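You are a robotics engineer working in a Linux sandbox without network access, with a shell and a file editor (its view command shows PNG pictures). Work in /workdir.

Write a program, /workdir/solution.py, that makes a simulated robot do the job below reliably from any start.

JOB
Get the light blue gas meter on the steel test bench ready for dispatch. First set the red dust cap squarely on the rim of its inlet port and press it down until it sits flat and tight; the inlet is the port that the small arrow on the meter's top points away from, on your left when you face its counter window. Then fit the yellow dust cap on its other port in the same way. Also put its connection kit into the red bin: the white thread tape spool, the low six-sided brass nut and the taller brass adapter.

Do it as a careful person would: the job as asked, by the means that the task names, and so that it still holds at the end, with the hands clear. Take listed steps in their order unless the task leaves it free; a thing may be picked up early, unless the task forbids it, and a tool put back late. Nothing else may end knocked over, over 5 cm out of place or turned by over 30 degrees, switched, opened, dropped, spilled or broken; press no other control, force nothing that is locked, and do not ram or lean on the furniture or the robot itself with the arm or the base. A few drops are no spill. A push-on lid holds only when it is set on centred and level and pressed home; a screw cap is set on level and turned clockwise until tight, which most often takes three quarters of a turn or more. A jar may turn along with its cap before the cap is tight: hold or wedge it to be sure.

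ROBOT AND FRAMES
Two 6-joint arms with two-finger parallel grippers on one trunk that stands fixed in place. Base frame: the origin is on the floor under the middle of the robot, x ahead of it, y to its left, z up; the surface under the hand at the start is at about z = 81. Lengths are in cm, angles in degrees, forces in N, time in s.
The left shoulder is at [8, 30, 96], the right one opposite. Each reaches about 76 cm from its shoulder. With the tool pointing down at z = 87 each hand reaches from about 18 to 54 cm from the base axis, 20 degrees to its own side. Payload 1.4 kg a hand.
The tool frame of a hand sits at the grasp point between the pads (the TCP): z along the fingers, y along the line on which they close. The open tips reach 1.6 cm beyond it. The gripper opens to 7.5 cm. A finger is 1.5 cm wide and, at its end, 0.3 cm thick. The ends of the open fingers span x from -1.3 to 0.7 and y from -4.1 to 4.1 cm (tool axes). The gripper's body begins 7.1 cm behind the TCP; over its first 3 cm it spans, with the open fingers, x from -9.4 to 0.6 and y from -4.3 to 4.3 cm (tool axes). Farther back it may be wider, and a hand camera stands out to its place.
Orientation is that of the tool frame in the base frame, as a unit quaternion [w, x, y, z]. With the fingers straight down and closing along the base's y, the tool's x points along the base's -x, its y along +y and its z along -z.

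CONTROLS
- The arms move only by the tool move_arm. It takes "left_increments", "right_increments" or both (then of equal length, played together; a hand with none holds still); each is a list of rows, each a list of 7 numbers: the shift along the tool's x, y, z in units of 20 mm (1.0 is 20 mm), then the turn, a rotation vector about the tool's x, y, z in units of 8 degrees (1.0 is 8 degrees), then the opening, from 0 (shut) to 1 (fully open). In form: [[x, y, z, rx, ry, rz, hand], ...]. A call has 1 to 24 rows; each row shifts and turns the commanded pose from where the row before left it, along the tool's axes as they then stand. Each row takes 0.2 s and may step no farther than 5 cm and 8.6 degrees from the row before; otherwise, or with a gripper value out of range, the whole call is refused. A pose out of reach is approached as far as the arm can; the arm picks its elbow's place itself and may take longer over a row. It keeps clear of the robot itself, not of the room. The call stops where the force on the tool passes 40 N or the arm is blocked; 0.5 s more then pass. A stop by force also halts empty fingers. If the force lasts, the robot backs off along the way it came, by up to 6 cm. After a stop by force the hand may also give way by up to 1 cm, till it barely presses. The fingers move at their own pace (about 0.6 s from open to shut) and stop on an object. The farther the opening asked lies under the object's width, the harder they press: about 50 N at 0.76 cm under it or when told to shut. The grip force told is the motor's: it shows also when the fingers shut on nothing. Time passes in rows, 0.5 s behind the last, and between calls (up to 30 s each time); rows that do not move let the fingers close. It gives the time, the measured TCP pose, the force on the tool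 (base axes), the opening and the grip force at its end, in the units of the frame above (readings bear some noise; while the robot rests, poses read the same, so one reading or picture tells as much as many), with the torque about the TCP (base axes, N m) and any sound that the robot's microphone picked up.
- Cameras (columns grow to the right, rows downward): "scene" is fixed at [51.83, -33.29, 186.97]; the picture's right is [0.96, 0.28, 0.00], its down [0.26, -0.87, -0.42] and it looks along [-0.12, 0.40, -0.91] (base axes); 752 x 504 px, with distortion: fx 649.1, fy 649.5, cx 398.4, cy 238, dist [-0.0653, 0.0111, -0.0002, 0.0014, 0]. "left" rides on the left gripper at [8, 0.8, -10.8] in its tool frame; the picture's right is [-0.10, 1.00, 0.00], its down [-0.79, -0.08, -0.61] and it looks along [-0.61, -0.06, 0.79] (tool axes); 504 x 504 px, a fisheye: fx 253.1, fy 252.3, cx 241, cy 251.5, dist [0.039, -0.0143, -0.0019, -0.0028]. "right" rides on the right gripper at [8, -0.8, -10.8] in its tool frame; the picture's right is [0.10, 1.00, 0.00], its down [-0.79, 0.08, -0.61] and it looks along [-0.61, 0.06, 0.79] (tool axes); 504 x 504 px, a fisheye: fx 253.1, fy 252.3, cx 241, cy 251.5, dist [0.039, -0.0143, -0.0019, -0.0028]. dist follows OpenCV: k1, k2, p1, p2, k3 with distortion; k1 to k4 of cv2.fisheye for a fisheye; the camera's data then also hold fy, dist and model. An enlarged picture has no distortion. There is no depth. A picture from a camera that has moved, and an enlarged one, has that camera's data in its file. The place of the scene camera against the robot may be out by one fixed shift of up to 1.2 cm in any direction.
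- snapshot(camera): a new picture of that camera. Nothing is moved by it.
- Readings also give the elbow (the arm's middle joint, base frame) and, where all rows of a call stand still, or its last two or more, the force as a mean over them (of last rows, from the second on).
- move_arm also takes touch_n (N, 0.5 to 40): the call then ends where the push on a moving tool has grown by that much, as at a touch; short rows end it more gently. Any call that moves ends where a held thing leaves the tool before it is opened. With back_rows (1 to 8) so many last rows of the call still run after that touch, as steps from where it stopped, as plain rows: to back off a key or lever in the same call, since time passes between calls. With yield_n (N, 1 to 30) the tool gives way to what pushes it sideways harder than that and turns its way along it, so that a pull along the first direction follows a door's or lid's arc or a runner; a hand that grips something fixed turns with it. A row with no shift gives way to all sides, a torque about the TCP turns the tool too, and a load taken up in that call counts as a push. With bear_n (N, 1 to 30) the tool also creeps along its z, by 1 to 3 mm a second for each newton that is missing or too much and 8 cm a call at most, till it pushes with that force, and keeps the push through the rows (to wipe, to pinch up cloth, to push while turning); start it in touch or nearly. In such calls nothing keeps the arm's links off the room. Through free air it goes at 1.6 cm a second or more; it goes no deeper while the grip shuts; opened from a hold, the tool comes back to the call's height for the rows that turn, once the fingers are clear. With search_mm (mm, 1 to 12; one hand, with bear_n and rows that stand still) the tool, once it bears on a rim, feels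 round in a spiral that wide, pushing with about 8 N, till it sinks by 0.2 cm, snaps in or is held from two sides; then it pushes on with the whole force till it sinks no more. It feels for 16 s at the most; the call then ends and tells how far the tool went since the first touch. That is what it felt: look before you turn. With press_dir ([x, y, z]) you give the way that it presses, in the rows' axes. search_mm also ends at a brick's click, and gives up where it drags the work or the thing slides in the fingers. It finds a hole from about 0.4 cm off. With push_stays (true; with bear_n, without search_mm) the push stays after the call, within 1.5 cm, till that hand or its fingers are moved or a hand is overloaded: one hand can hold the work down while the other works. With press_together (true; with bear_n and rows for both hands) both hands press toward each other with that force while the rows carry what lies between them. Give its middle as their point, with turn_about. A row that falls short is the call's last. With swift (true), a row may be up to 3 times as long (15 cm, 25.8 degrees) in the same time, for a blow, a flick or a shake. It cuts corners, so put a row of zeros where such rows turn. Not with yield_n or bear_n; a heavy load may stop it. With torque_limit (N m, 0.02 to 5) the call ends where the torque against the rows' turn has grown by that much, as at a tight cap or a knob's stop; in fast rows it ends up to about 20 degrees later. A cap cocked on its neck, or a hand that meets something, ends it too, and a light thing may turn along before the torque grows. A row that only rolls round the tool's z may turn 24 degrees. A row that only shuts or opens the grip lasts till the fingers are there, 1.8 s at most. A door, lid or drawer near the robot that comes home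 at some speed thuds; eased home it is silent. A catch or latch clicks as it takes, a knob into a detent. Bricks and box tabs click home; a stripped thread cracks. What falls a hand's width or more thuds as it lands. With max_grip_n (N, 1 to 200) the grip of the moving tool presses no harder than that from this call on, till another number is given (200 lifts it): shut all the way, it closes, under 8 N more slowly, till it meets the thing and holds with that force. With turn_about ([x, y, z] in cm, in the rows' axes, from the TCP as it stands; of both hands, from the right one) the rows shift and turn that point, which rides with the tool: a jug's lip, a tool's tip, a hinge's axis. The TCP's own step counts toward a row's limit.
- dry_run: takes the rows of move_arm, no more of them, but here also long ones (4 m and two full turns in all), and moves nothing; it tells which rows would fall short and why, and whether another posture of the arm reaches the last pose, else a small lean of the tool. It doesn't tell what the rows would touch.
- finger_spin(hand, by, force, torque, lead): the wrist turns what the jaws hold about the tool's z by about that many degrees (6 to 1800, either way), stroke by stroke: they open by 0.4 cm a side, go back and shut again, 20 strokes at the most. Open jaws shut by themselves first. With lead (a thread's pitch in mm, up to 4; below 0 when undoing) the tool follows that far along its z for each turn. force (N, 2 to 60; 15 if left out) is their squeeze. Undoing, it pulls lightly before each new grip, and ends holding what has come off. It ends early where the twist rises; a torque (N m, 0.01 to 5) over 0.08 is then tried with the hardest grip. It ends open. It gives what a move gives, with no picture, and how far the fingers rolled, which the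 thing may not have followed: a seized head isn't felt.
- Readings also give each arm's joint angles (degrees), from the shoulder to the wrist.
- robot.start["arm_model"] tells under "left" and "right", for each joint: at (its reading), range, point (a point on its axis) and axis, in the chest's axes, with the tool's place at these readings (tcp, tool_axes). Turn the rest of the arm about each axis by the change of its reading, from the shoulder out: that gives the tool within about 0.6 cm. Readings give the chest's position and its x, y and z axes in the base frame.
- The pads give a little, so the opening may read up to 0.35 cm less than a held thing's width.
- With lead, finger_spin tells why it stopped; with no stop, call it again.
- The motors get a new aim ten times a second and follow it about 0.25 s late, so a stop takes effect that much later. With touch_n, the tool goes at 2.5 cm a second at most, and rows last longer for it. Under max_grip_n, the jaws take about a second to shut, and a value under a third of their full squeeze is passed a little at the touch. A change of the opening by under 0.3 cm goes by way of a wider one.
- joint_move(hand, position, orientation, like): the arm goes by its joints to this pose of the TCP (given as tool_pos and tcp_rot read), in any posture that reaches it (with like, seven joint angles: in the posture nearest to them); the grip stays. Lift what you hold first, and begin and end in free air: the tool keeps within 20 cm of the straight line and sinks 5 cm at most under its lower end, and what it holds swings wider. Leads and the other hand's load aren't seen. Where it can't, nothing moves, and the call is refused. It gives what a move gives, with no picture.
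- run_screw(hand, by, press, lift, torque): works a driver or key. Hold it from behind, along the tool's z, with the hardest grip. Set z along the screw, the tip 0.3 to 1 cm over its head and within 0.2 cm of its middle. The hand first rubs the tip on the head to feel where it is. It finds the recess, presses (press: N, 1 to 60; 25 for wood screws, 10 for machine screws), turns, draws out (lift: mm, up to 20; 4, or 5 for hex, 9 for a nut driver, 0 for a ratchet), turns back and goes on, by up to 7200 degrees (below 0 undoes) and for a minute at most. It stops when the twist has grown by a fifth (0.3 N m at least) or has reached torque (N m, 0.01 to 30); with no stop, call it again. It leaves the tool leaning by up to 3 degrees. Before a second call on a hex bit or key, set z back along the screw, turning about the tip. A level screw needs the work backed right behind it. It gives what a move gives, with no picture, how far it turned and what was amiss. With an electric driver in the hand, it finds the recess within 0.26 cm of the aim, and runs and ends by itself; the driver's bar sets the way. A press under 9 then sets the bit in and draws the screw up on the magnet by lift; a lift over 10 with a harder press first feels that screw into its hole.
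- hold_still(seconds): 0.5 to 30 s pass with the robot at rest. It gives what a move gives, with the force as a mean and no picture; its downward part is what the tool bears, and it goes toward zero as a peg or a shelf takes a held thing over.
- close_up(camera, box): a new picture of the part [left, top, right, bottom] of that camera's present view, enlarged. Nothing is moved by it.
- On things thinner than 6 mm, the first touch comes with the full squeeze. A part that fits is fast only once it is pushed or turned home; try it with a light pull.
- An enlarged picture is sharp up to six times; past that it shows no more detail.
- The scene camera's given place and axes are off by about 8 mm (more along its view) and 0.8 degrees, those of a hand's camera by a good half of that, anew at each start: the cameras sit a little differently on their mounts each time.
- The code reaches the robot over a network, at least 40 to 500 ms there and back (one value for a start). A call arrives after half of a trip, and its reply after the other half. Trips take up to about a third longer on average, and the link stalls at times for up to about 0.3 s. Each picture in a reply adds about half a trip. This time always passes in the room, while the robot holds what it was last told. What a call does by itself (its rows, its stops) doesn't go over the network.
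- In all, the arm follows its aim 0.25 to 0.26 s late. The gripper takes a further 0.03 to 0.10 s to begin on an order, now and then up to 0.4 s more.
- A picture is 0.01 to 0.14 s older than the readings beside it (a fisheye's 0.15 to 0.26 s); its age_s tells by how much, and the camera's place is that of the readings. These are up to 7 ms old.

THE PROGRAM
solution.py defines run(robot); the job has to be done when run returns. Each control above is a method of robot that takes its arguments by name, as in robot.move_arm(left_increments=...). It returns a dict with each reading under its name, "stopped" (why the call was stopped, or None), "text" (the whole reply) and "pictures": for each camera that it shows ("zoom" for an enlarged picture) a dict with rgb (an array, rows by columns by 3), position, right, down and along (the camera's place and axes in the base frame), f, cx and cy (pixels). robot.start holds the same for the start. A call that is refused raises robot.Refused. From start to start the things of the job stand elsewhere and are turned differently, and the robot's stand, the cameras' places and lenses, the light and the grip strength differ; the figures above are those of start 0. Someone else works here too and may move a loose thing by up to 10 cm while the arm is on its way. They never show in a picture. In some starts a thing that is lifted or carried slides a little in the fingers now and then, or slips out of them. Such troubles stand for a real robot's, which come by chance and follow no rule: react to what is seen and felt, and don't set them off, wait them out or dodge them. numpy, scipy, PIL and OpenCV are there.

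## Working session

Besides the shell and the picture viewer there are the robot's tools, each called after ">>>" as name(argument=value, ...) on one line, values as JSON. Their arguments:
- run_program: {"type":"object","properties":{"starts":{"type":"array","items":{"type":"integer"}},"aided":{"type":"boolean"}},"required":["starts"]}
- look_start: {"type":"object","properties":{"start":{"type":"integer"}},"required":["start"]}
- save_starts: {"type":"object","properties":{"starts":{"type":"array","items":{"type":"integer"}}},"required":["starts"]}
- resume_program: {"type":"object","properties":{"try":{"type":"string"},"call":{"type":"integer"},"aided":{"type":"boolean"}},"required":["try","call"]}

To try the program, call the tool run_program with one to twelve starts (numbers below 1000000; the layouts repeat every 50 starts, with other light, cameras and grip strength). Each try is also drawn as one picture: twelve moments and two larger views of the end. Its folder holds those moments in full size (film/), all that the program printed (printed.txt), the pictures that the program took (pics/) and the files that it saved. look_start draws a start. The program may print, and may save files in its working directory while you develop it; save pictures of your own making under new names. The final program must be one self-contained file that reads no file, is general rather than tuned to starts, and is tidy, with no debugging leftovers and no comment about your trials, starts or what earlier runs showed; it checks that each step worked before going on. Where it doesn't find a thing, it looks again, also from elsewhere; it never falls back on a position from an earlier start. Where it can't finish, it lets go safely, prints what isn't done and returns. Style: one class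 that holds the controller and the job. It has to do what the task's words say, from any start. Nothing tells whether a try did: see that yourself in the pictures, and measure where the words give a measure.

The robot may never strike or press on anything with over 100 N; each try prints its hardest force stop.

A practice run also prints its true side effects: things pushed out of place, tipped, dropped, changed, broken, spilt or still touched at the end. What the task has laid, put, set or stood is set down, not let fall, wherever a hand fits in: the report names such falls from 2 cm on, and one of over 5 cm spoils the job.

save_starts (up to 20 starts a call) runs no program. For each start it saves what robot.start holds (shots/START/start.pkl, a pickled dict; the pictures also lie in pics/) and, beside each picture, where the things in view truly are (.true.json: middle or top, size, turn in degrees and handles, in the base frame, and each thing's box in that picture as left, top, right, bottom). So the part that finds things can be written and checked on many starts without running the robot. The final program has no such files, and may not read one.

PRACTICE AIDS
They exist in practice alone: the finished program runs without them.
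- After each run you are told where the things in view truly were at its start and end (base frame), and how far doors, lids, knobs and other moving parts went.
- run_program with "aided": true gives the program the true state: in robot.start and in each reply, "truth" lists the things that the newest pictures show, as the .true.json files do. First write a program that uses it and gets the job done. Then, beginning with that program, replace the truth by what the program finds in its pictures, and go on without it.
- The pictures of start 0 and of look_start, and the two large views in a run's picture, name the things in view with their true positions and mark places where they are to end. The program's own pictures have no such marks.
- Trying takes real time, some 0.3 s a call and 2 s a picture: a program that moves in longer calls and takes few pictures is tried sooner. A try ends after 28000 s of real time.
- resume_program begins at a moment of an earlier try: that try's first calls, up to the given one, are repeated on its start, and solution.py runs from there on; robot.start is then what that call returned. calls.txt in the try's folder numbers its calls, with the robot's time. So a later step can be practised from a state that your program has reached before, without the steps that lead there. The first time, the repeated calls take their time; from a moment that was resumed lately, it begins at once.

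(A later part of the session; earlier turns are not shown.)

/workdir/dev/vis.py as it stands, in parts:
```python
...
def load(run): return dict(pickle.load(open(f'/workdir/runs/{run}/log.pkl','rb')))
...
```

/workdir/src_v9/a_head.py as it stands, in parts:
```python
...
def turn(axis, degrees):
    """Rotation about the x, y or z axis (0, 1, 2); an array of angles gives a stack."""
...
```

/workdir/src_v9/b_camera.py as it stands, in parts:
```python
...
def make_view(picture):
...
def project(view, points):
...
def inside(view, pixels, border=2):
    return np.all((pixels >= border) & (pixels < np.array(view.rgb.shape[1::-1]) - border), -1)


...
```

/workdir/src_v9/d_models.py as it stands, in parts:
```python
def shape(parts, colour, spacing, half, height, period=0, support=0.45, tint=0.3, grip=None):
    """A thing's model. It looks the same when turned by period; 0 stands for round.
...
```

>>> run_program(starts=[32,33,34,35,36,37,38,39,40,41,42,43])

```text
start 32: the program ran to its end; ended at 540 s after 295 calls; force stops 0; side effects: none; picture: runs/043_start32/film.png
truly, at the start (base frame, cm): gas meter middle [63.9, -8.9, 95.0], turned 5.0 degrees; thread tape middle [56.3, 16.6, 81.7], turned 9.0 degrees; flat-cell bin middle [69.0, 14.2, 85.0], turned 0.0 degrees; union nut middle [52.6, 9.8, 81.9], turned 0.0 degrees; brass adapter middle [63.6, 45.2, 83.0], turned 106.0 degrees; dust cap middle [56.0, -32.0, 81.8], turned -90.0 degrees; dust cap middle [58.0, -26.0, 81.8], turned -90.0 degrees; clamp button middle [49.6, 42.5, 76.7], slid to -0.0 (shut 0.0, open 0.4); left flap latch middle [51.4, 36.8, 58.4], slid to 0.0 (shut 0.0, open 2.0); flow nozzle middle [79.5, 25.2, 83.1], turned -90.0 degrees; jack knob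 middle [79.5, -23.0, 85.2], turned to 1079.3 degrees (shut 0.0, open 1080.0); flow nozzle middle [79.0, 18.2, 83.1], turned -70.0 degrees; blanking cap middle [80.0, -42.0, 81.3], turned -90.0 degrees; worn gasket middle [78.5, 8.2, 81.1], turned -90.0 degrees
truly, at the end (base frame, cm): gas meter middle [63.9, -8.9, 95.0], turned 4.0 degrees; thread tape middle [70.7, 12.8, 82.1], turned -17.0 degrees; flat-cell bin middle [69.0, 14.2, 85.0], turned 0.0 degrees; union nut middle [71.2, 11.8, 83.8], turned -7.0 degrees; brass adapter middle [67.4, 16.9, 83.4], turned 93.0 degrees; clamp button middle [49.6, 42.5, 76.7], slid to -0.0 (shut 0.0, open 0.4)
truly, parts that move: clamp button slides from 0 (shut) to 4 (open) mm: -0 at the start, -0 to -0 on the way, -0 at the end; left flap latch slides from 0 (shut) to 20 (open) mm: 0 at the start, 0 to 0 on the way, 0 at the end; jack knob turns from 0 (shut) to 1080 (open) degrees: 1079.3 at the start, 1079.3 to 1079.3 on the way, 1079.3 at the end; pipe sealing head slides from 0 (shut) to 9 (open) mm: 3.3 at the start, 3.3 to 3.3 on the way, 3.3 at the end; pick-up head turns from 0 (shut) to 50 (open) degrees: 0 at the start, 0 to 0 on the way, 0 at the end; jack plate slides from 0 (shut) to 24 (open) mm: 24 at the start, 24 to 24 on the way, 24 at the end; jack link turns from -10 (shut) to 1 (open) degrees: -0 at the start, -0 to -0 on the way, -0 at the end; clamp ram slides from -1 (shut) to 34 (open) mm: 0 at the start, 0 to 0 on the way, 0 at the end
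The meter is capped and its kit is in the bin.

start 33: the program ran to its end; ended at 498 s after 252 calls; force stops 0; side effects: none; picture: runs/043_start33/film.png
truly, at the start (base frame, cm): gas meter middle [54.1, -5.1, 95.0], turned 98.0 degrees; thread tape middle [49.1, 11.6, 81.7], turned -114.0 degrees; flat-cell bin middle [60.1, 20.0, 85.0], turned 0.0 degrees; union nut middle [53.5, 32.8, 81.9], turned 102.0 degrees; brass adapter middle [51.3, 44.9, 83.0], turned -103.0 degrees; dust cap middle [51.0, -32.0, 81.8], turned -90.0 degrees; dust cap middle [53.0, -26.0, 81.8], turned -90.0 degrees; clamp button middle [44.6, 42.5, 76.7], slid to -0.0 (shut 0.0, open 0.4); flow nozzle middle [70.6, 31.0, 83.1], turned -90.0 degrees; flow nozzle middle [70.1, 24.0, 83.1], turned -70.0 degrees; left flap latch middle [46.4, 36.8, 58.4], slid to 0.0 (shut 0.0, open 2.0); worn gasket middle [69.6, 14.0, 81.1], turned -90.0 degrees; jack knob middle [74.5, -23.0, 85.2], turned to 1079.3 degrees (shut 0.0, open 1080.0); blanking cap middle [75.0, -42.0, 81.3], turned -90.0 degrees; gasket middle [71.1, -6.0, 81.1], turned -90.0 degrees; pipe clamp middle [74.9, -51.2, 81.7], turned 110.0 degrees
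truly, at the end (base frame, cm): gas meter middle [54.2, -5.1, 95.0], turned 98.0 degrees; thread tape middle [61.8, 18.4, 82.1], turned -79.0 degrees; flat-cell bin middle [60.1, 20.0, 85.0], turned 0.0 degrees; union nut middle [61.8, 18.6, 83.8], turned 153.0 degrees; brass adapter middle [58.5, 23.0, 83.4], turned -112.0 degrees; clamp button middle [44.6, 42.5, 76.7], slid to -0.0 (shut 0.0, open 0.4)
truly, parts that move: clamp button slides from 0 (shut) to 4 (open) mm: -0 at the start, -0 to -0 on the way, -0 at the end; left flap latch slides from 0 (shut) to 20 (open) mm: 0 at the start, 0 to 0 on the way, 0 at the end; jack knob turns from 0 (shut) to 1080 (open) degrees: 1079.3 at the start, 1079.3 to 1079.3 on the way, 1079.3 at the end; pipe sealing head slides from 0 (shut) to 9 (open) mm: 3.3 at the start, 3.3 to 3.3 on the way, 3.3 at the end; jack plate slides from 0 (shut) to 24 (open) mm: 24 at the start, 24 to 24 on the way, 24 at the end; jack link turns from -10 (shut) to 1 (open) degrees: -0 at the start, -0 to -0 on the way, -0 at the end; jack link turns from -10 (shut) to 1 (open) degrees: -0 at the start, -0 to -0 on the way, -0 at the end; jack link turns from -10 (shut) to 1 (open) degrees: -0 at the start, -0 to -0 on the way, -0 at the end
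The meter is capped and its kit is in the bin.

start 34: the program ran to its end; ended at 507 s after 230 calls; force stops 0; side effects: none; picture: runs/043_start34/film.png
truly, at the start (base frame, cm): gas meter middle [62.4, -10.1, 95.0], turned 88.0 degrees; thread tape middle [51.1, 27.9, 81.7], turned -67.0 degrees; flat-cell bin middle [64.0, 16.1, 85.0], turned 0.0 degrees; union nut middle [47.7, 37.2, 81.9], turned -131.0 degrees; brass adapter middle [57.6, 46.9, 83.0], turned 155.0 degrees; dust cap middle [51.0, -32.0, 81.8], turned -90.0 degrees; dust cap middle [53.0, -26.0, 81.8], turned -90.0 degrees; clamp button middle [44.6, 42.5, 76.7], slid to -0.0 (shut 0.0, open 0.4); left flap latch middle [46.4, 36.8, 58.4], slid to 0.0 (shut 0.0, open 2.0); flow nozzle middle [74.5, 27.1, 83.1], turned -90.0 degrees; jack knob middle [74.5, -23.0, 85.2], turned to 1079.3 degrees (shut 0.0, open 1080.0); flow nozzle middle [74.0, 20.1, 83.1], turned -70.0 degrees; blanking cap middle [75.0, -42.0, 81.3], turned -90.0 degrees; worn gasket middle [73.5, 10.1, 81.1], turned -90.0 degrees; pipe clamp middle [74.9, -51.2, 81.7], turned 110.0 degrees; gasket middle [75.0, -9.9, 81.1], turned -90.0 degrees
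truly, at the end (base frame, cm): gas meter middle [62.5, -10.0, 95.0], turned 88.0 degrees; thread tape middle [65.9, 13.9, 82.1], turned -66.0 degrees; flat-cell bin middle [64.0, 16.1, 85.0], turned 0.0 degrees; union nut middle [65.3, 13.4, 83.8], turned -125.0 degrees; brass adapter middle [63.9, 18.3, 83.4], turned 148.0 degrees; clamp button middle [44.6, 42.5, 76.7], slid to -0.0 (shut 0.0, open 0.4)
truly, parts that move: clamp button slides from 0 (shut) to 4 (open) mm: -0 at the start, -0 to -0 on the way, -0 at the end; left flap latch slides from 0 (shut) to 20 (open) mm: 0 at the start, 0 to 0 on the way, 0 at the end; jack knob turns from 0 (shut) to 1080 (open) degrees: 1079.3 at the start, 1079.3 to 1079.3 on the way, 1079.3 at the end; pipe sealing head slides from 0 (shut) to 9 (open) mm: 3.3 at the start, 3.3 to 3.3 on the way, 3.3 at the end; pick-up head turns from 0 (shut) to 50 (open) degrees: 0 at the start, 0 to 0 on the way, 0 at the end; jack plate slides from 0 (shut) to 24 (open) mm: 24 at the start, 24 to 24 on the way, 24 at the end; jack link turns from -10 (shut) to 1 (open) degrees: -0 at the start, -0 to -0 on the way, -0 at the end; jack link turns from -10 (shut) to 1 (open) degrees: -0 at the start, -0 to -0 on the way, -0 at the end
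The meter is capped and its kit is in the bin.

start 35: the program ran to its end; ended at 448 s after 231 calls; force stops 0; side effects: none; picture: runs/043_start35/film.png
truly, at the start (base frame, cm): gas meter middle [55.1, -8.1, 95.0], turned 93.0 degrees; thread tape middle [52.6, 16.0, 81.7], turned -167.0 degrees; flat-cell bin middle [64.0, 14.3, 85.0], turned 0.0 degrees; union nut middle [54.2, 26.7, 81.9], turned -96.0 degrees; brass adapter middle [56.7, 40.9, 83.0], turned 150.0 degrees; dust cap middle [51.0, -32.0, 81.8], turned -90.0 degrees; dust cap middle [53.0, -26.0, 81.8], turned -90.0 degrees; clamp button middle [44.6, 42.5, 76.7], slid to -0.0 (shut 0.0, open 0.4); left flap latch middle [46.4, 36.8, 58.4], slid to 0.0 (shut 0.0, open 2.0); flow nozzle middle [74.5, 25.3, 83.1], turned -90.0 degrees; jack knob middle [74.5, -23.0, 85.2], turned to 1079.3 degrees (shut 0.0, open 1080.0); flow nozzle middle [74.0, 18.3, 83.1], turned -70.0 degrees; blanking cap middle [75.0, -42.0, 81.3], turned -90.0 degrees; gasket middle [75.0, -11.7, 81.1], turned -90.0 degrees; worn gasket middle [73.5, 8.3, 81.1], turned -90.0 degrees; pipe clamp middle [74.9, -51.2, 81.7], turned 110.0 degrees
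truly, at the end (base frame, cm): gas meter middle [64.7, -6.9, 95.0], turned 95.0 degrees; thread tape middle [65.4, 12.5, 82.1], turned -170.0 degrees; flat-cell bin middle [64.0, 14.3, 85.0], turned 0.0 degrees; union nut middle [65.2, 11.8, 83.8], turned -73.0 degrees; brass adapter middle [63.1, 16.8, 83.4], turned 148.0 degrees; clamp button middle [44.6, 42.5, 76.7], slid to -0.0 (shut 0.0, open 0.4)
truly, parts that move: clamp button slides from 0 (shut) to 4 (open) mm: -0 at the start, -0 to -0 on the way, -0 at the end; left flap latch slides from 0 (shut) to 20 (open) mm: 0 at the start, 0 to 0 on the way, 0 at the end; jack knob turns from 0 (shut) to 1080 (open) degrees: 1079.3 at the start, 1079.3 to 1079.3 on the way, 1079.3 at the end; pipe sealing head slides from 0 (shut) to 9 (open) mm: 3.3 at the start, 3.3 to 3.3 on the way, 3.3 at the end; jack plate slides from 0 (shut) to 24 (open) mm: 24 at the start, 24 to 24 on the way, 24 at the end; jack link turns from -10 (shut) to 1 (open) degrees: -0 at the start, -0 to -0 on the way, -0 at the end; jack link turns from -10 (shut) to 1 (open) degrees: -0 at the start, -0 to -0 on the way, -0 at the end; jack link turns from -10 (shut) to 1 (open) degrees: -0 at the start, -0 to -0 on the way, -0 at the end
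The meter is capped and its kit is in the bin.

start 36: the program ran to its end; ended at 484 s after 271 calls; force stops 0; side effects: none; picture: runs/043_start36/film.png
truly, at the start (base frame, cm): gas meter middle [57.7, 3.3, 95.0], turned 88.0 degrees; thread tape middle [57.9, 20.2, 81.7], turned 159.0 degrees; flat-cell bin middle [69.0, 29.3, 85.0], turned 0.0 degrees; union nut middle [53.2, 48.8, 81.9], turned 65.0 degrees; brass adapter middle [60.3, 60.3, 83.0], turned -122.0 degrees; dust cap middle [56.0, -27.0, 81.8], turned -90.0 degrees; dust cap middle [58.0, -21.0, 81.8], turned -90.0 degrees; clamp button middle [49.6, 47.5, 76.7], slid to -0.0 (shut 0.0, open 0.4); left flap latch middle [51.4, 41.8, 58.4], slid to 0.0 (shut 0.0, open 2.0); flow nozzle middle [79.0, 33.3, 83.1], turned -70.0 degrees; worn gasket middle [78.5, 23.3, 81.1], turned -90.0 degrees; blanking cap middle [80.0, -37.0, 81.3], turned -90.0 degrees; flow nozzle middle [79.5, 40.3, 83.1], turned -90.0 degrees; jack knob middle [79.5, -18.0, 85.2], turned to 1079.3 degrees (shut 0.0, open 1080.0); pipe clamp middle [79.9, -46.2, 81.7], turned 110.0 degrees
truly, at the end (base frame, cm): gas meter middle [57.8, 3.4, 95.0], turned 87.0 degrees; thread tape middle [70.9, 28.9, 82.1], turned -157.0 degrees; flat-cell bin middle [69.0, 29.3, 85.0], turned 0.0 degrees; union nut middle [68.4, 33.5, 82.3], turned 73.0 degrees; brass adapter middle [67.6, 24.6, 83.4], turned -150.0 degrees; clamp button middle [49.6, 47.5, 76.7], slid to -0.0 (shut 0.0, open 0.4)
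truly, parts that move: clamp button slides from 0 (shut) to 4 (open) mm: -0 at the start, -0 to -0 on the way, -0 at the end; left flap latch slides from 0 (shut) to 20 (open) mm: 0 at the start, 0 to 0 on the way, 0 at the end; jack knob turns from 0 (shut) to 1080 (open) degrees: 1079.3 at the start, 1079.3 to 1079.3 on the way, 1079.3 at the end; pipe sealing head slides from 0 (shut) to 9 (open) mm: 3.3 at the start, 3.3 to 3.3 on the way, 3.3 at the end; pick-up head turns from 0 (shut) to 50 (open) degrees: 0 at the start, 0 to 0 on the way, 0 at the end; jack plate slides from 0 (shut) to 24 (open) mm: 24 at the start, 24 to 24 on the way, 24 at the end; jack link turns from -10 (shut) to 1 (open) degrees: -0 at the start, -0 to -0 on the way, -0 at the end; jack link turns from -10 (shut) to 1 (open) degrees: -0 at the start, -0 to -0 on the way, -0 at the end
The meter is capped and its kit is in the bin.

start 37: the program ran to its end; ended at 501 s after 280 calls; force stops 0; side effects: none; picture: runs/043_start37/film.png
truly, at the start (base frame, cm): gas meter middle [56.9, 1.6, 95.0], turned -174.0 degrees; thread tape middle [53.1, 21.5, 81.7], turned -166.0 degrees; flat-cell bin middle [64.0, 27.3, 85.0], turned 0.0 degrees; union nut middle [47.7, 42.5, 81.9], turned 70.0 degrees; brass adapter middle [54.2, 57.8, 83.0], turned -17.0 degrees; dust cap middle [51.0, -32.0, 81.8], turned -90.0 degrees; dust cap middle [53.0, -26.0, 81.8], turned -90.0 degrees; clamp button middle [44.6, 42.5, 76.7], slid to -0.0 (shut 0.0, open 0.4); left flap latch middle [46.4, 36.8, 58.4], slid to 0.0 (shut 0.0, open 2.0); flow nozzle middle [74.0, 31.3, 83.1], turned -70.0 degrees; jack knob middle [74.5, -23.0, 85.2], turned to 1079.3 degrees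 (shut 0.0, open 1080.0); worn gasket middle [73.5, 21.3, 81.1], turned -90.0 degrees; flow nozzle middle [74.5, 38.3, 83.1], turned -90.0 degrees; blanking cap middle [75.0, -42.0, 81.3], turned -90.0 degrees; pipe clamp middle [74.9, -51.2, 81.7], turned 110.0 degrees
truly, at the end (base frame, cm): gas meter middle [57.0, 1.6, 95.0], turned -174.0 degrees; thread tape middle [65.8, 25.6, 82.1], turned -177.0 degrees; flat-cell bin middle [64.0, 27.3, 85.0], turned 0.0 degrees; union nut middle [64.9, 25.4, 83.8], turned 54.0 degrees; brass adapter middle [63.1, 30.0, 83.4], turned -34.0 degrees; clamp button middle [44.6, 42.5, 76.7], slid to -0.0 (shut 0.0, open 0.4)
truly, parts that move: clamp button slides from 0 (shut) to 4 (open) mm: -0 at the start, -0 to -0 on the way, -0 at the end; left flap latch slides from 0 (shut) to 20 (open) mm: 0 at the start, 0 to 0 on the way, 0 at the end; jack knob turns from 0 (shut) to 1080 (open) degrees: 1079.3 at the start, 1079.3 to 1079.3 on the way, 1079.3 at the end; pick-up head turns from 0 (shut) to 50 (open) degrees: 0 at the start, 0 to 0 on the way, 0 at the end; jack plate slides from 0 (shut) to 24 (open) mm: 24 at the start, 24 to 24 on the way, 24 at the end; pipe sealing head slides from 0 (shut) to 9 (open) mm: 3.3 at the start, 3.3 to 3.3 on the way, 3.3 at the end; jack link turns from -10 (shut) to 1 (open) degrees: -0 at the start, -0 to -0 on the way, -0 at the end; jack link turns from -10 (shut) to 1 (open) degrees: -0 at the start, -0 to -0 on the way, -0 at the end
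The meter is capped and its kit is in the bin.

start 38: the program ran to its end; ended at 453 s after 241 calls; force stops 0; side effects: none; picture: runs/043_start38/film.png
truly, at the start (base frame, cm): gas meter middle [60.8, -3.5, 95.0], turned -101.0 degrees; thread tape middle [50.2, 16.5, 81.7], turned -124.0 degrees; flat-cell bin middle [61.7, 32.3, 85.0], turned -158.0 degrees; union nut middle [48.7, 30.2, 81.9], turned -9.0 degrees; brass adapter middle [50.9, 47.7, 83.0], turned -32.0 degrees; dust cap middle [51.0, -32.0, 81.8], turned -90.0 degrees; dust cap middle [53.0, -26.0, 81.8], turned -90.0 degrees; clamp button middle [44.6, 42.5, 76.7], slid to -0.0 (shut 0.0, open 0.4); left flap latch middle [46.4, 36.8, 58.4], slid to 0.0 (shut 0.0, open 2.0); flow nozzle middle [74.0, 28.5, 83.1], turned -70.0 degrees; flow nozzle middle [74.5, 35.5, 83.1], turned -90.0 degrees; jack knob middle [74.5, -23.0, 85.2], turned to 1079.3 degrees (shut 0.0, open 1080.0); worn gasket middle [73.5, 18.5, 81.1], turned -90.0 degrees; pipe clamp middle [74.9, -51.2, 81.7], turned 110.0 degrees
truly, at the end (base frame, cm): gas meter middle [60.8, -3.5, 95.0], turned -101.0 degrees; thread tape middle [62.7, 34.3, 82.1], turned -85.0 degrees; flat-cell bin middle [61.7, 32.3, 85.0], turned -158.0 degrees; union nut middle [62.3, 34.5, 83.8], turned -49.0 degrees; brass adapter middle [62.6, 28.3, 83.4], turned -42.0 degrees; clamp button middle [44.6, 42.5, 76.7], slid to -0.0 (shut 0.0, open 0.4)
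truly, parts that move: clamp button slides from 0 (shut) to 4 (open) mm: -0 at the start, -0 to -0 on the way, -0 at the end; left flap latch slides from 0 (shut) to 20 (open) mm: 0 at the start, 0 to 0 on the way, 0 at the end; jack knob turns from 0 (shut) to 1080 (open) degrees: 1079.3 at the start, 1079.3 to 1079.3 on the way, 1079.3 at the end; pick-up head turns from 0 (shut) to 50 (open) degrees: 0 at the start, 0 to 0 on the way, 0 at the end; jack plate slides from 0 (shut) to 24 (open) mm: 24 at the start, 24 to 24 on the way, 24 at the end; pipe sealing head slides from 0 (shut) to 9 (open) mm: 3.3 at the start, 3.3 to 3.3 on the way, 3.3 at the end; clamp ram slides from -1 (shut) to 34 (open) mm: 0 at the start, 0 to 0 on the way, 0 at the end; jack link turns from -10 (shut) to 1 (open) degrees: -0 at the start, -0 to -0 on the way, -0 at the end
The meter is capped and its kit is in the bin.

start 39: the program ran to its end; ended at 437 s after 234 calls; force stops 0; side effects: none; picture: runs/043_start39/film.png
truly, at the start (base frame, cm): gas meter middle [54.5, -7.1, 95.0], turned 157.0 degrees; thread tape middle [44.1, 22.6, 81.7], turned 135.0 degrees; flat-cell bin middle [59.2, 23.0, 85.0], turned 0.0 degrees; union nut middle [60.8, 36.7, 81.9], turned -123.0 degrees; brass adapter middle [59.2, 53.9, 83.0], turned -103.0 degrees; dust cap middle [46.0, -32.0, 81.8], turned -90.0 degrees; dust cap middle [48.0, -26.0, 81.8], turned -90.0 degrees; clamp button middle [39.6, 42.5, 76.7], slid to -0.0 (shut 0.0, open 0.4); flow nozzle middle [69.0, 29.5, 83.1], turned -70.0 degrees; jack knob middle [69.5, -23.0, 85.2], turned to 1079.3 degrees (shut 0.0, open 1080.0); flow nozzle middle [69.5, 36.5, 83.1], turned -90.0 degrees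; left flap latch middle [41.4, 36.8, 58.4], slid to 0.0 (shut 0.0, open 2.0); worn gasket middle [68.5, 19.5, 81.1], turned -90.0 degrees; blanking cap middle [70.0, -42.0, 81.3], turned -90.0 degrees; pipe clamp middle [69.9, -51.2, 81.7], turned 110.0 degrees; jack link middle [82.0, -29.6, 86.2], turned to -0.0 degrees (shut -10.0, open 1.0)
truly, at the end (base frame, cm): gas meter middle [54.5, -7.1, 95.0], turned 157.0 degrees; thread tape middle [61.2, 21.1, 82.1], turned 146.0 degrees; flat-cell bin middle [59.2, 23.0, 85.0], turned 0.0 degrees; union nut middle [62.4, 20.7, 83.8], turned -67.0 degrees; brass adapter middle [58.1, 26.0, 83.4], turned -117.0 degrees; clamp button middle [39.6, 42.5, 76.7], slid to -0.0 (shut 0.0, open 0.4)
truly, parts that move: clamp button slides from 0 (shut) to 4 (open) mm: -0 at the start, -0 to -0 on the way, -0 at the end; jack knob turns from 0 (shut) to 1080 (open) degrees: 1079.3 at the start, 1079.3 to 1079.3 on the way, 1079.3 at the end; left flap latch slides from 0 (shut) to 20 (open) mm: 0 at the start, 0 to 0 on the way, 0 at the end; jack link turns from -10 (shut) to 1 (open) degrees: -0 at the start, -0 to -0 on the way, -0 at the end; jack link turns from -10 (shut) to 1 (open) degrees: -0 at the start, -0 to -0 on the way, -0 at the end; jack plate slides from 0 (shut) to 24 (open) mm: 24 at the start, 24 to 24 on the way, 24 at the end; jack link turns from -10 (shut) to 1 (open) degrees: -0 at the start, -0 to -0 on the way, -0 at the end; jack link turns from -10 (shut) to 1 (open) degrees: -0 at the start, -0 to -0 on the way, -0 at the end
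The meter is capped and its kit is in the bin.

start 40: the program ran to its end; ended at 545 s after 244 calls; force stops 0; side effects: none; picture: runs/043_start40/film.png
truly, at the start (base frame, cm): gas meter middle [58.7, -1.6, 95.0], turned 14.0 degrees; thread tape middle [48.6, 15.1, 81.7], turned -163.0 degrees; flat-cell bin middle [62.1, 20.0, 85.0], turned 0.0 degrees; union nut middle [49.1, 31.3, 81.9], turned -7.0 degrees; brass adapter middle [66.5, 38.4, 83.0], turned 15.0 degrees; dust cap middle [51.0, -32.0, 81.8], turned -90.0 degrees; dust cap middle [53.0, -26.0, 81.8], turned -90.0 degrees; clamp button middle [44.6, 42.5, 76.7], slid to -0.0 (shut 0.0, open 0.4); left flap latch middle [46.4, 36.8, 58.4], slid to 0.0 (shut 0.0, open 2.0); flow nozzle middle [72.6, 31.0, 83.1], turned -90.0 degrees; flow nozzle middle [72.1, 24.0, 83.1], turned -70.0 degrees; jack knob middle [74.5, -23.0, 85.2], turned to 1079.3 degrees (shut 0.0, open 1080.0); worn gasket middle [71.6, 14.0, 81.1], turned -90.0 degrees; blanking cap middle [75.0, -42.0, 81.3], turned -90.0 degrees; pipe clamp middle [74.9, -51.2, 81.7], turned 110.0 degrees; gasket middle [73.1, -6.0, 81.1], turned -90.0 degrees
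truly, at the end (base frame, cm): gas meter middle [58.7, -1.5, 95.0], turned 14.0 degrees; thread tape middle [64.0, 18.4, 82.1], turned -141.0 degrees; flat-cell bin middle [62.1, 20.0, 85.0], turned 0.0 degrees; union nut middle [64.1, 18.2, 83.8], turned -2.0 degrees; brass adapter middle [61.5, 23.4, 83.4], turned 24.0 degrees; clamp button middle [44.6, 42.5, 76.7], slid to -0.0 (shut 0.0, open 0.4)
truly, parts that move: clamp button slides from 0 (shut) to 4 (open) mm: -0 at the start, -0 to -0 on the way, -0 at the end; left flap latch slides from 0 (shut) to 20 (open) mm: 0 at the start, 0 to 0 on the way, 0 at the end; jack knob turns from 0 (shut) to 1080 (open) degrees: 1079.3 at the start, 1079.3 to 1079.3 on the way, 1079.3 at the end; pick-up head turns from 0 (shut) to 50 (open) degrees: 0 at the start, 0 to 0 on the way, 0 at the end; jack plate slides from 0 (shut) to 24 (open) mm: 24 at the start, 24 to 24 on the way, 24 at the end; pipe sealing head slides from 0 (shut) to 9 (open) mm: 3.3 at the start, 3.3 to 3.3 on the way, 3.3 at the end; jack link turns from -10 (shut) to 1 (open) degrees: -0 at the start, -0 to -0 on the way, -0 at the end; jack link turns from -10 (shut) to 1 (open) degrees: -0 at the start, -0 to -0 on the way, -0 at the end
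The meter is capped and its kit is in the bin.

start 41: the program ran to its end; ended at 480 s after 271 calls; force stops 0; side effects: none; picture: runs/043_start41/film.png
truly, at the start (base frame, cm): gas meter middle [59.5, -10.8, 95.0], turned 2.0 degrees; thread tape middle [52.3, 4.5, 81.7], turned 12.0 degrees; flat-cell bin middle [64.0, 10.0, 85.0], turned 0.0 degrees; union nut middle [47.9, 16.5, 81.9], turned -16.0 degrees; brass adapter middle [55.8, 31.9, 83.0], turned -59.0 degrees; dust cap middle [51.0, -37.0, 81.8], turned -90.0 degrees; dust cap middle [53.0, -31.0, 81.8], turned -90.0 degrees; clamp button middle [44.6, 37.5, 76.7], slid to -0.0 (shut 0.0, open 0.4); left flap latch middle [46.4, 31.8, 58.4], slid to 0.0 (shut 0.0, open 2.0); jack knob middle [74.5, -28.0, 85.2], turned to 1079.3 degrees (shut 0.0, open 1080.0); flow nozzle middle [74.5, 21.0, 83.1], turned -90.0 degrees; flow nozzle middle [74.0, 14.0, 83.1], turned -70.0 degrees; gasket middle [75.0, -16.0, 81.1], turned -90.0 degrees; blanking cap middle [75.0, -47.0, 81.3], turned -90.0 degrees; worn gasket middle [73.5, 4.0, 81.1], turned -90.0 degrees; pipe clamp middle [74.9, -56.2, 81.7], turned 110.0 degrees
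truly, at the end (base frame, cm): gas meter middle [59.6, -10.8, 95.0], turned 2.0 degrees; thread tape middle [66.7, 8.4, 82.1], turned 77.0 degrees; flat-cell bin middle [64.0, 10.0, 85.0], turned 0.0 degrees; union nut middle [67.3, 7.8, 83.8], turned -3.0 degrees; brass adapter middle [63.8, 12.9, 83.4], turned -59.0 degrees; clamp button middle [44.6, 37.5, 76.7], slid to -0.0 (shut 0.0, open 0.4)
truly, parts that move: clamp button slides from 0 (shut) to 4 (open) mm: -0 at the start, -0 to -0 on the way, -0 at the end; left flap latch slides from 0 (shut) to 20 (open) mm: 0 at the start, 0 to 0 on the way, 0 at the end; jack knob turns from 0 (shut) to 1080 (open) degrees: 1079.3 at the start, 1079.3 to 1079.3 on the way, 1079.3 at the end; pipe sealing head slides from 0 (shut) to 9 (open) mm: 3.3 at the start, 3.3 to 3.3 on the way, 3.3 at the end; pick-up head turns from 0 (shut) to 50 (open) degrees: 0 at the start, 0 to 0 on the way, 0 at the end; jack plate slides from 0 (shut) to 24 (open) mm: 24 at the start, 24 to 24 on the way, 24 at the end; jack link turns from -10 (shut) to 1 (open) degrees: -0 at the start, -0 to -0 on the way, -0 at the end; jack link turns from -10 (shut) to 1 (open) degrees: -0 at the start, -0 to -0 on the way, -0 at the end
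The meter is capped and its kit is in the bin.

start 42: the program ran to its end; ended at 666 s after 304 calls; force stops 0; side effects: none; picture: runs/043_start42/film.png
truly, at the start (base frame, cm): gas meter middle [62.4, -7.6, 95.0], turned 75.0 degrees; thread tape middle [54.3, 17.4, 81.7], turned 60.0 degrees; flat-cell bin middle [66.0, 18.5, 85.0], turned 0.0 degrees; union nut middle [53.1, 43.3, 81.9], turned 175.0 degrees; brass adapter middle [70.2, 40.5, 83.0], turned 47.0 degrees; dust cap middle [56.0, -32.0, 81.8], turned -90.0 degrees; dust cap middle [58.0, -26.0, 81.8], turned -90.0 degrees; clamp button middle [49.6, 42.5, 76.7], slid to -0.0 (shut 0.0, open 0.4); left flap latch middle [51.4, 36.8, 58.4], slid to 0.0 (shut 0.0, open 2.0); flow nozzle middle [76.4, 24.0, 83.1], turned -70.0 degrees; flow nozzle middle [76.9, 31.0, 83.1], turned -90.0 degrees; worn gasket middle [75.9, 14.0, 81.1], turned -90.0 degrees; jack knob middle [79.5, -23.0, 85.2], turned to 1079.3 degrees (shut 0.0, open 1080.0); blanking cap middle [80.0, -42.0, 81.3], turned -90.0 degrees
truly, at the end (base frame, cm): gas meter middle [62.5, -7.6, 95.0], turned 75.0 degrees; thread tape middle [67.3, 16.7, 82.1], turned 53.0 degrees; flat-cell bin middle [66.0, 18.5, 85.0], turned 0.0 degrees; union nut middle [67.4, 16.6, 83.8], turned 174.0 degrees; brass adapter middle [63.6, 18.7, 83.4], turned 155.0 degrees; clamp button middle [49.6, 42.5, 76.7], slid to -0.0 (shut 0.0, open 0.4)
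truly, parts that move: clamp button slides from 0 (shut) to 4 (open) mm: -0 at the start, -0 to -0 on the way, -0 at the end; left flap latch slides from 0 (shut) to 20 (open) mm: 0 at the start, 0 to 0 on the way, 0 at the end; jack knob turns from 0 (shut) to 1080 (open) degrees: 1079.3 at the start, 1079.3 to 1079.3 on the way, 1079.3 at the end; pipe sealing head slides from 0 (shut) to 9 (open) mm: 3.3 at the start, 3.3 to 3.3 on the way, 3.3 at the end; jack link turns from -10 (shut) to 1 (open) degrees: -0 at the start, -0 to -0 on the way, -0 at the end; jack plate slides from 0 (shut) to 24 (open) mm: 24 at the start, 24 to 24 on the way, 24 at the end; jack link turns from -10 (shut) to 1 (open) degrees: -0 at the start, -0 to -0 on the way, -0 at the end; jack link turns from -10 (shut) to 1 (open) degrees: -0 at the start, -0 to -0 on the way, -0 at the end
adapter: the adapter slipped out of the fingers
The meter is capped and its kit is in the bin.

start 43: the program ran to its end; ended at 377 s after 223 calls; force stops 0; side effects: none; picture: runs/043_start43/film.png
truly, at the start (base frame, cm): gas meter middle [56.0, -8.5, 95.0], turned 161.0 degrees; thread tape middle [50.9, 11.1, 81.7], turned 10.0 degrees; flat-cell bin middle [64.0, 19.9, 85.0], turned 0.0 degrees; union nut middle [48.3, 28.4, 81.9], turned 71.0 degrees; brass adapter middle [67.8, 37.1, 83.0], turned -98.0 degrees; dust cap middle [51.0, -37.0, 81.8], turned -90.0 degrees; dust cap middle [53.0, -31.0, 81.8], turned -90.0 degrees; clamp button middle [44.6, 37.5, 76.7], slid to -0.0 (shut 0.0, open 0.4); left flap latch middle [46.4, 31.8, 58.4], slid to 0.0 (shut 0.0, open 2.0); jack knob middle [74.5, -28.0, 85.2], turned to 1079.3 degrees (shut 0.0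, open 1080.0); flow nozzle middle [74.0, 23.9, 83.1], turned -70.0 degrees; flow nozzle middle [74.5, 30.9, 83.1], turned -90.0 degrees; worn gasket middle [73.5, 13.9, 81.1], turned -90.0 degrees; gasket middle [75.0, -6.1, 81.1], turned -90.0 degrees; pipe clamp middle [74.9, -56.2, 81.7], turned 110.0 degrees
truly, at the end (base frame, cm): gas meter middle [56.0, -8.5, 95.0], turned 161.0 degrees; thread tape middle [65.6, 18.3, 82.1], turned 25.0 degrees; flat-cell bin middle [64.0, 19.9, 85.0], turned 0.0 degrees; union nut middle [65.4, 18.0, 83.8], turned 47.0 degrees; brass adapter middle [62.3, 22.6, 83.4], turned -98.0 degrees; clamp button middle [44.6, 37.5, 76.7], slid to -0.0 (shut 0.0, open 0.4)
truly, parts that move: clamp button slides from 0 (shut) to 4 (open) mm: -0 at the start, -0 to -0 on the way, -0 at the end; left flap latch slides from 0 (shut) to 20 (open) mm: 0 at the start, 0 to 0 on the way, 0 at the end; jack knob turns from 0 (shut) to 1080 (open) degrees: 1079.3 at the start, 1079.3 to 1079.3 on the way, 1079.3 at the end; pipe sealing head slides from 0 (shut) to 9 (open) mm: 3.3 at the start, 3.3 to 3.3 on the way, 3.3 at the end; jack plate slides from 0 (shut) to 24 (open) mm: 24 at the start, 24 to 24 on the way, 24 at the end; jack link turns from -10 (shut) to 1 (open) degrees: -0 at the start, -0 to -0 on the way, -0 at the end; jack link turns from -10 (shut) to 1 (open) degrees: -0 at the start, -0 to -0 on the way, -0 at the end; jack link turns from -10 (shut) to 1 (open) degrees: -0 at the start, -0 to -0 on the way, -0 at the end
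The meter is capped and its kit is in the bin.
```

```bash
cd /workdir && md5sum solution.py; ls runs/043_start32 runs/043_start32/film; ls runs/043_start32/pics | wc -l; ls runs/043_start32/pics | tail -8; cat runs/043_start*/printed.txt | sort | uniq -c
```

```text
4072d9d6596a609b79555ccdb68b32c6  solution.py
runs/043_start32:
calls.txt
film
film.png
pics
printed.txt
solution.py

runs/043_start32/film:
00_0s.png
01_20s.png
02_46s.png
03_75s.png
04_103s.png
05_130s.png
06_180s.png
07_226s.png
08_285s.png
09_356s.png
10_440s.png
11_540s.png
182
324_zoom.json
324_zoom.png
334_zoom.json
334_zoom.png
335_zoom.json
335_zoom.png
338_zoom.json
338_zoom.png
     12 The meter is capped and its kit is in the bin.
      1 adapter: the adapter slipped out of the fingers
```

View /workdir/runs/043_start42/film.png

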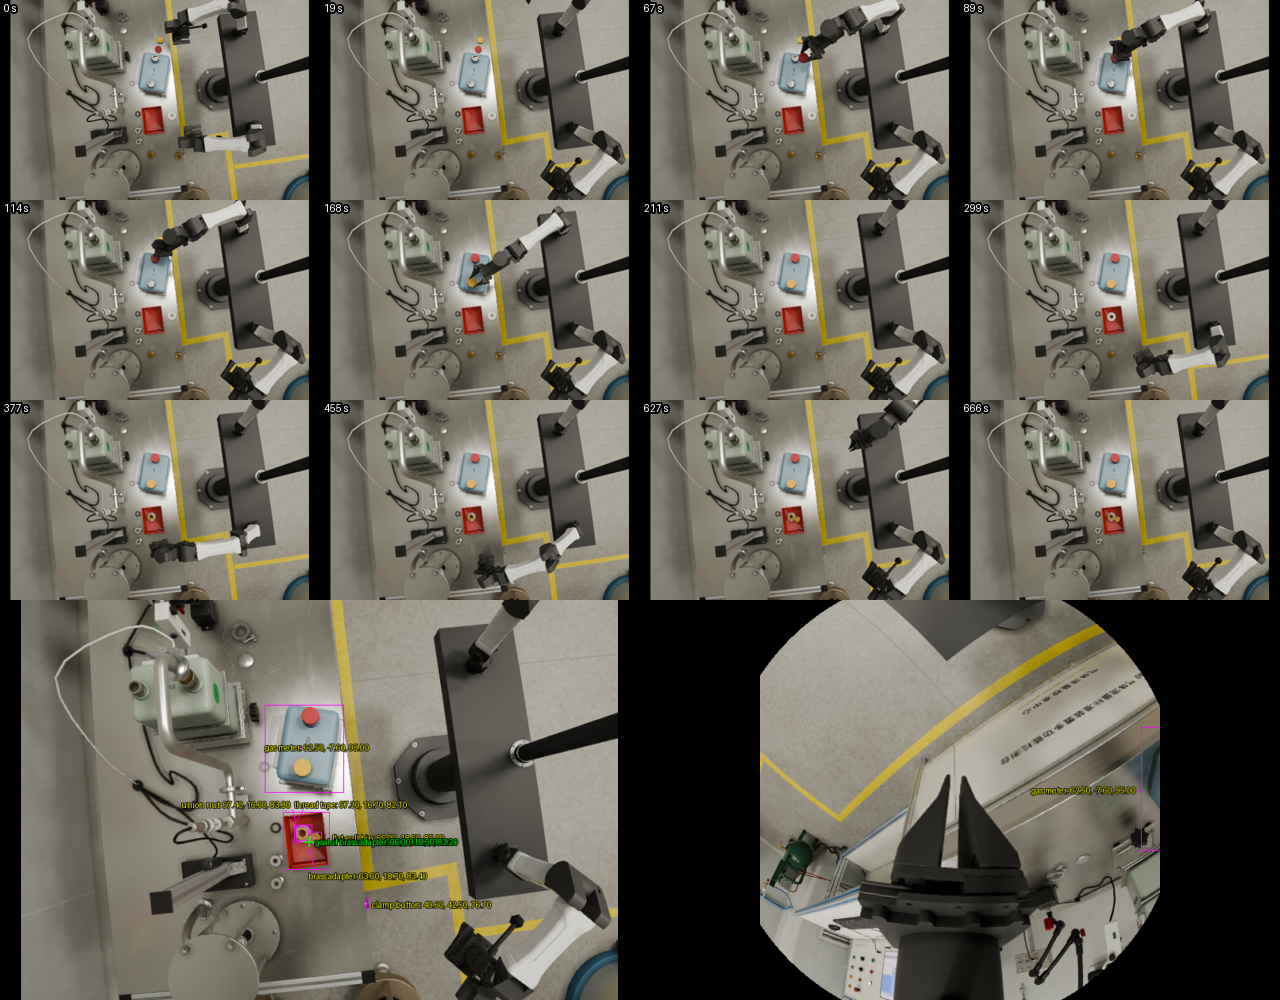

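```bash
cd /workdir && cat runs/043_start32/pics/338_zoom.json; echo; cat src/b_camera.py | head -60; sed -n 150,175p runs/043_start32/calls.txt
```

```text
{"position": [36.74, 6.84, 197.02], "right": [-0.0016, -1.0, 0.0], "down": [-0.9764, 0.0015, -0.2158], "along": [0.2158, -0.0003, -0.9764], "f": 5532.1, "cx": 853.9, "cy": 528.1, "age_s": 0.09}

# ---------------------------------------------------------------- cameras

def make_view(picture):
    u, _, vt = np.linalg.svd(np.array([picture['right'], picture['down'], picture['along']], float).T)
    return SimpleNamespace(
        rgb=picture['rgb'].astype(np.float32), eye=np.array(picture['position'], float), axes=u @ vt,
        focal=np.array([picture['f'], picture.get('fy', picture['f'])]),
        centre=np.array([picture['cx'], picture['cy']]),
        fisheye=picture.get('model') == 'fisheye', dist=np.array(picture.get('dist', [0] * 5), float))


def project(view, points):
    x, y, z = np.moveaxis((points - view.eye) @ view.axes, -1, 0)
    k = view.dist
    if view.fisheye:
        radius = np.hypot(x, y) + 1e-9
        angle = np.arctan2(radius, z)
        gain = angle * np.polyval([*k[3::-1], 1], np.minimum(angle ** 2, 2.0)) / radius
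        return np.stack([x * gain, y * gain], -1) * view.focal + view.centre
    u, v = x / np.maximum(z, 1e-3), y / np.maximum(z, 1e-3)
    square = np.minimum(u * u + v * v, 1.5)
    gain = np.polyval([k[4], k[1], k[0], 1], square)
    return np.stack([u * gain + 2 * k[2] * u * v + k[3] * (square + 2 * u * u),
                     v * gain + 2 * k[3] * u * v + k[2] * (square + 2 * v * v)], -1) * view.focal + view.centre


def sight_line(view, pixel):
    """Unit direction in which a pixel looks."""
    flat = (np.asarray(pixel, float) - view.centre) / view.focal
    if view.fisheye:
        angle = radius = length(flat) + 1e-9
        for _ in range(8):
            angle = radius / np.polyval([*view.dist[3::-1], 1], angle ** 2)
        return view.axes @ np.append(flat * np.sin(angle) / radius, np.cos(angle))
    return view.axes @ unit(np.append(cv2.undistortPoints(flat.reshape(1, 1, 2), np.eye(3), view.dist), 1))


def sample(image, pixels):
    pixels = pixels.astype(np.float32)
    return cv2.remap(image, pixels[..., 0], pixels[..., 1], cv2.INTER_LINEAR, borderMode=cv2.BORDER_REPLICATE)


def inside(view, pixels, border=2):
    return np.all((pixels >= border) & (pixels < np.array(view.rgb.shape[1::-1]) - border), -1)


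def white_balance(rgb):
    """Channel gains that make the commonest colour of a wide picture, steel and concrete, grey."""
    pixels = rgb[::3, ::3].reshape(-1, 3)
    pixels = pixels[(pixels.min(1) > 50) & (pixels.max(1) < 240)]
    gains = 1 / np.median(pixels / pixels.mean(1, keepdims=True), axis=0)
    return gains.astype(np.float32)


def tint(rgb, colour):
    """How far each pixel has the colour, from 0 to 1."""
    red, green, blue = np.moveaxis(rgb, -1, 0)
    top = rgb.max(-1) + 12
    if colour == 'red':
150 278.9 s move_arm
151 280.1 s move_arm
152 281.0 s move_arm
153 282.6 s move_arm
154 283.5 s move_arm
155 284.4 s move_arm
156 285.3 s move_arm
157 286.4 s move_arm
158 287.3 s move_arm
159 289.4 s move_arm
160 290.5 s move_arm
161 291.4 s move_arm
162 292.3 s move_arm
163 293.2 s move_arm
164 294.2 s move_arm
165 294.4 s close_up
166 295.4 s close_up
167 299.4 s move_arm
168 300.4 s move_arm
169 301.5 s move_arm
170 302.4 s move_arm
171 303.9 s move_arm
172 304.8 s move_arm
173 305.8 s move_arm
174 306.8 s move_arm
175 308.1 s move_arm
```

```bash
cd /workdir && cat > dev/verify.py <<'F'
"""verify.py RUN start:x,y,yaw ... -> last hand close-up of the capped meter, with the TRUE inlet marked."""
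import sys,glob,json,numpy as np,cv2
sys.path.insert(0,'/workdir'); import solution as S
tiles=[]
for a in sys.argv[2:]:
    s,p=a.split(':'); x,y,yaw=map(float,p.split(',')); d=f'runs/{sys.argv[1]}_start{s}'
    top=np.array([x,y,105.57])+S.turn(2,yaw)@[0,1.6,0]; got=None
    for f in sorted(glob.glob(d+'/pics/*_zoom.json')):
        j=json.load(open(f)); 
        if j['position'][2]>150: continue
        im=cv2.imread(f[:-4]+'png'); j['rgb']=im; v=S.make_view(j)
        px=S.project(v,np.array([top+S.turn(2,yaw)@[k,0,3] for k in(-6.5,6.5)]))
        if S.inside(v,px,20).all() and np.linalg.norm(px.mean(0)-np.array(im.shape[1::-1])/2)<0.15*im.shape[1]: got=(f,im,px)
    f,im,px=got; k=520/im.shape[1]; im=cv2.resize(im,None,fx=k,fy=k,interpolation=cv2.INTER_AREA); px=px*k
    cy=int(np.clip(px[:,1].mean(),140,im.shape[0]-140)); t=np.zeros((280,520,3),np.uint8); c=im[cy-140:cy+140]; t[:len(c)]=c
    cv2.putText(t,'inlet',(int(px[0,0])-25,int(px[0,1])-cy+140-38),0,.7,(0,255,0),2)
    cv2.putText(t,f'{s} {f[-13:-10]}',(4,20),0,.6,(0,255,255),2); tiles.append(t)
while len(tiles)%3: tiles.append(tiles[0]*0)
cv2.imwrite(f'pics/verify_{sys.argv[1]}.png',np.vstack([np.hstack(tiles[i:i+3]) for i in range(0,len(tiles),3)]))
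F
PYTHONDONTWRITEBYTECODE=1 python dev/verify.py 043 32:63.9,-8.9,4 33:54.2,-5.1,98 34:62.5,-10,88 35:64.7,-6.9,95 36:57.8,3.4,87 37:57,1.6,-174 38:60.8,-3.5,-101 39:54.5,-7.1,157 40:58.7,-1.5,14 41:59.6,-10.8,2 42:62.5,-7.6,75 43:56,-8.5,161
```

```text
Traceback (most recent call last):
  File "/workdir/dev/verify.py", line 14, in <module>
    f,im,px=got; k=520/im.shape[1]; im=cv2.resize(im,None,fx=k,fy=k,interpolation=cv2.INTER_AREA); px=px*k
    ^^^^^^^
TypeError: cannot unpack non-iterable NoneType object
```

View /workdir/pics/verify_043.png

```text
The path /workdir/pics/verify_043.png does not exist. Please provide a valid path.
```

```bash
cd /workdir && python - <<'F'
import json,glob
from PIL import Image
for f in sorted(glob.glob('runs/043_start32/pics/*.json'))[20:70]:
    j=json.load(open(f)); print(f[-14:], j['position'], j.get('f'), j.get('cx'), j.get('cy'), Image.open(f[:-4]+'png').size)
F
```

```text
/030_zoom.json [36.74, 6.84, 197.02] 5943.7 3647.2 -595.6 (752, 503)
/031_zoom.json [36.74, 6.84, 197.02] 6378.9 3643.0 1507.7 (752, 503)
/033_zoom.json [36.74, 6.84, 197.02] 5765.0 -1601.2 -69.0 (752, 503)
/034_zoom.json [36.74, 6.84, 197.02] 5980.8 2303.0 305.4 (752, 503)
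/037_left.json [21.62, 32.74, 112.29] 253.1 241.0 251.5 (504, 504)
/038_zoom.json [21.63, 32.74, 112.3] 1880.2 289.5 -20.0 (504, 504)
/039_zoom.json [21.63, 32.74, 112.3] 1880.2 1087.9 467.5 (504, 504)
/045_zoom.json [43.47, -16.08, 118.67] 117.5 251.8 251.8 (504, 504)
/048_zoom.json [36.21, -28.2, 106.76] 1099.3 551.4 851.4 (504, 504)
/049_zoom.json [36.21, -28.21, 106.76] 1266.8 274.6 804.4 (504, 504)
050_right.json [36.21, -28.21, 106.76] 253.1 241.0 251.5 (504, 504)
/051_zoom.json [36.74, 6.84, 197.02] 1575.1 149.7 373.7 (752, 503)
/054_zoom.json [48.58, -36.58, 90.15] 613.0 221.2 626.7 (504, 504)
/055_zoom.json [36.74, 6.84, 197.02] 1568.0 150.7 374.2 (752, 503)
/065_zoom.json [42.62, -15.25, 117.12] 162.5 348.4 348.4 (504, 504)
/066_zoom.json [42.62, -15.25, 117.12] 924.5 251.8 351.4 (504, 504)
/069_zoom.json [43.13, -14.64, 114.97] 740.7 216.2 621.6 (504, 504)
/077_zoom.json [44.34, -13.96, 112.52] 932.2 245.5 354.3 (504, 504)
/078_zoom.json [44.34, -13.96, 112.52] 799.6 236.5 530.1 (504, 504)
/090_zoom.json [44.35, -14.12, 110.48] 932.2 245.5 354.3 (504, 504)
/096_zoom.json [42.99, -14.47, 115.99] 942.7 206.7 712.6 (504, 504)
/111_zoom.json [42.63, -15.34, 116.68] 250.6 276.2 434.1 (504, 504)
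/118_zoom.json [41.58, 7.18, 118.39] 278.0 251.8 517.2 (504, 504)
/123_zoom.json [36.48, -34.52, 103.99] 1123.9 298.2 761.2 (504, 504)
/124_zoom.json [36.74, 6.84, 197.02] 1566.7 121.4 367.1 (752, 503)
/127_zoom.json [41.52, -31.99, 90.63] 637.4 217.3 626.1 (504, 504)
/128_zoom.json [36.74, 6.84, 197.02] 1559.0 122.7 367.9 (752, 503)
/151_zoom.json [33.04, 0.78, 105.97] 1657.1 229.8 971.7 (504, 504)
/152_zoom.json [36.74, 6.84, 197.02] 1566.7 121.4 367.1 (752, 503)
/155_zoom.json [42.07, -20.55, 86.59] 417.9 270.3 676.7 (504, 504)
/156_zoom.json [36.74, 6.84, 197.02] 1551.5 121.5 370.7 (752, 503)
/159_zoom.json [39.82, -20.09, 85.69] 634.2 277.9 644.6 (504, 504)
/169_zoom.json [41.55, 6.11, 118.67] 269.0 262.6 509.6 (504, 504)
/170_zoom.json [41.55, 6.12, 118.67] 961.7 231.1 330.3 (504, 504)
/172_zoom.json [58.86, 0.03, 107.85] 481.0 267.7 666.2 (504, 504)
/176_zoom.json [58.5, 0.64, 108.41] 948.9 233.2 352.1 (504, 504)
/177_zoom.json [58.5, 0.65, 108.41] 607.4 266.1 719.6 (504, 504)
/197_zoom.json [58.52, 1.01, 108.35] 948.9 233.2 352.1 (504, 504)
/198_zoom.json [58.53, 1.02, 108.35] 595.2 289.1 725.9 (504, 504)
/216_zoom.json [58.32, 0.92, 108.13] 948.9 233.2 352.1 (504, 504)
/217_zoom.json [58.32, 0.92, 108.13] 603.0 269.6 723.6 (504, 504)
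/228_zoom.json [60.32, -0.39, 102.54] 948.9 233.2 352.1 (504, 504)
/234_zoom.json [60.14, 2.51, 108.57] 744.5 263.6 699.4 (504, 504)
/247_zoom.json [44.03, 4.95, 117.19] 117.5 251.8 251.8 (504, 504)
/249_zoom.json [48.4, 18.69, 105.76] 326.0 242.0 554.0 (504, 504)
/251_zoom.json [40.28, 20.24, 100.4] 958.9 470.6 618.6 (504, 504)
/252_zoom.json [40.28, 20.23, 100.4] 844.6 227.5 620.6 (504, 504)
/253_zoom.json [36.74, 6.84, 197.02] 1581.6 120.2 370.6 (752, 503)
/255_zoom.json [43.62, 9.54, 91.7] 626.3 253.4 563.4 (504, 504)
/256_zoom.json [36.74, 6.84, 197.02] 1573.8 120.3 371.3 (752, 503)
```

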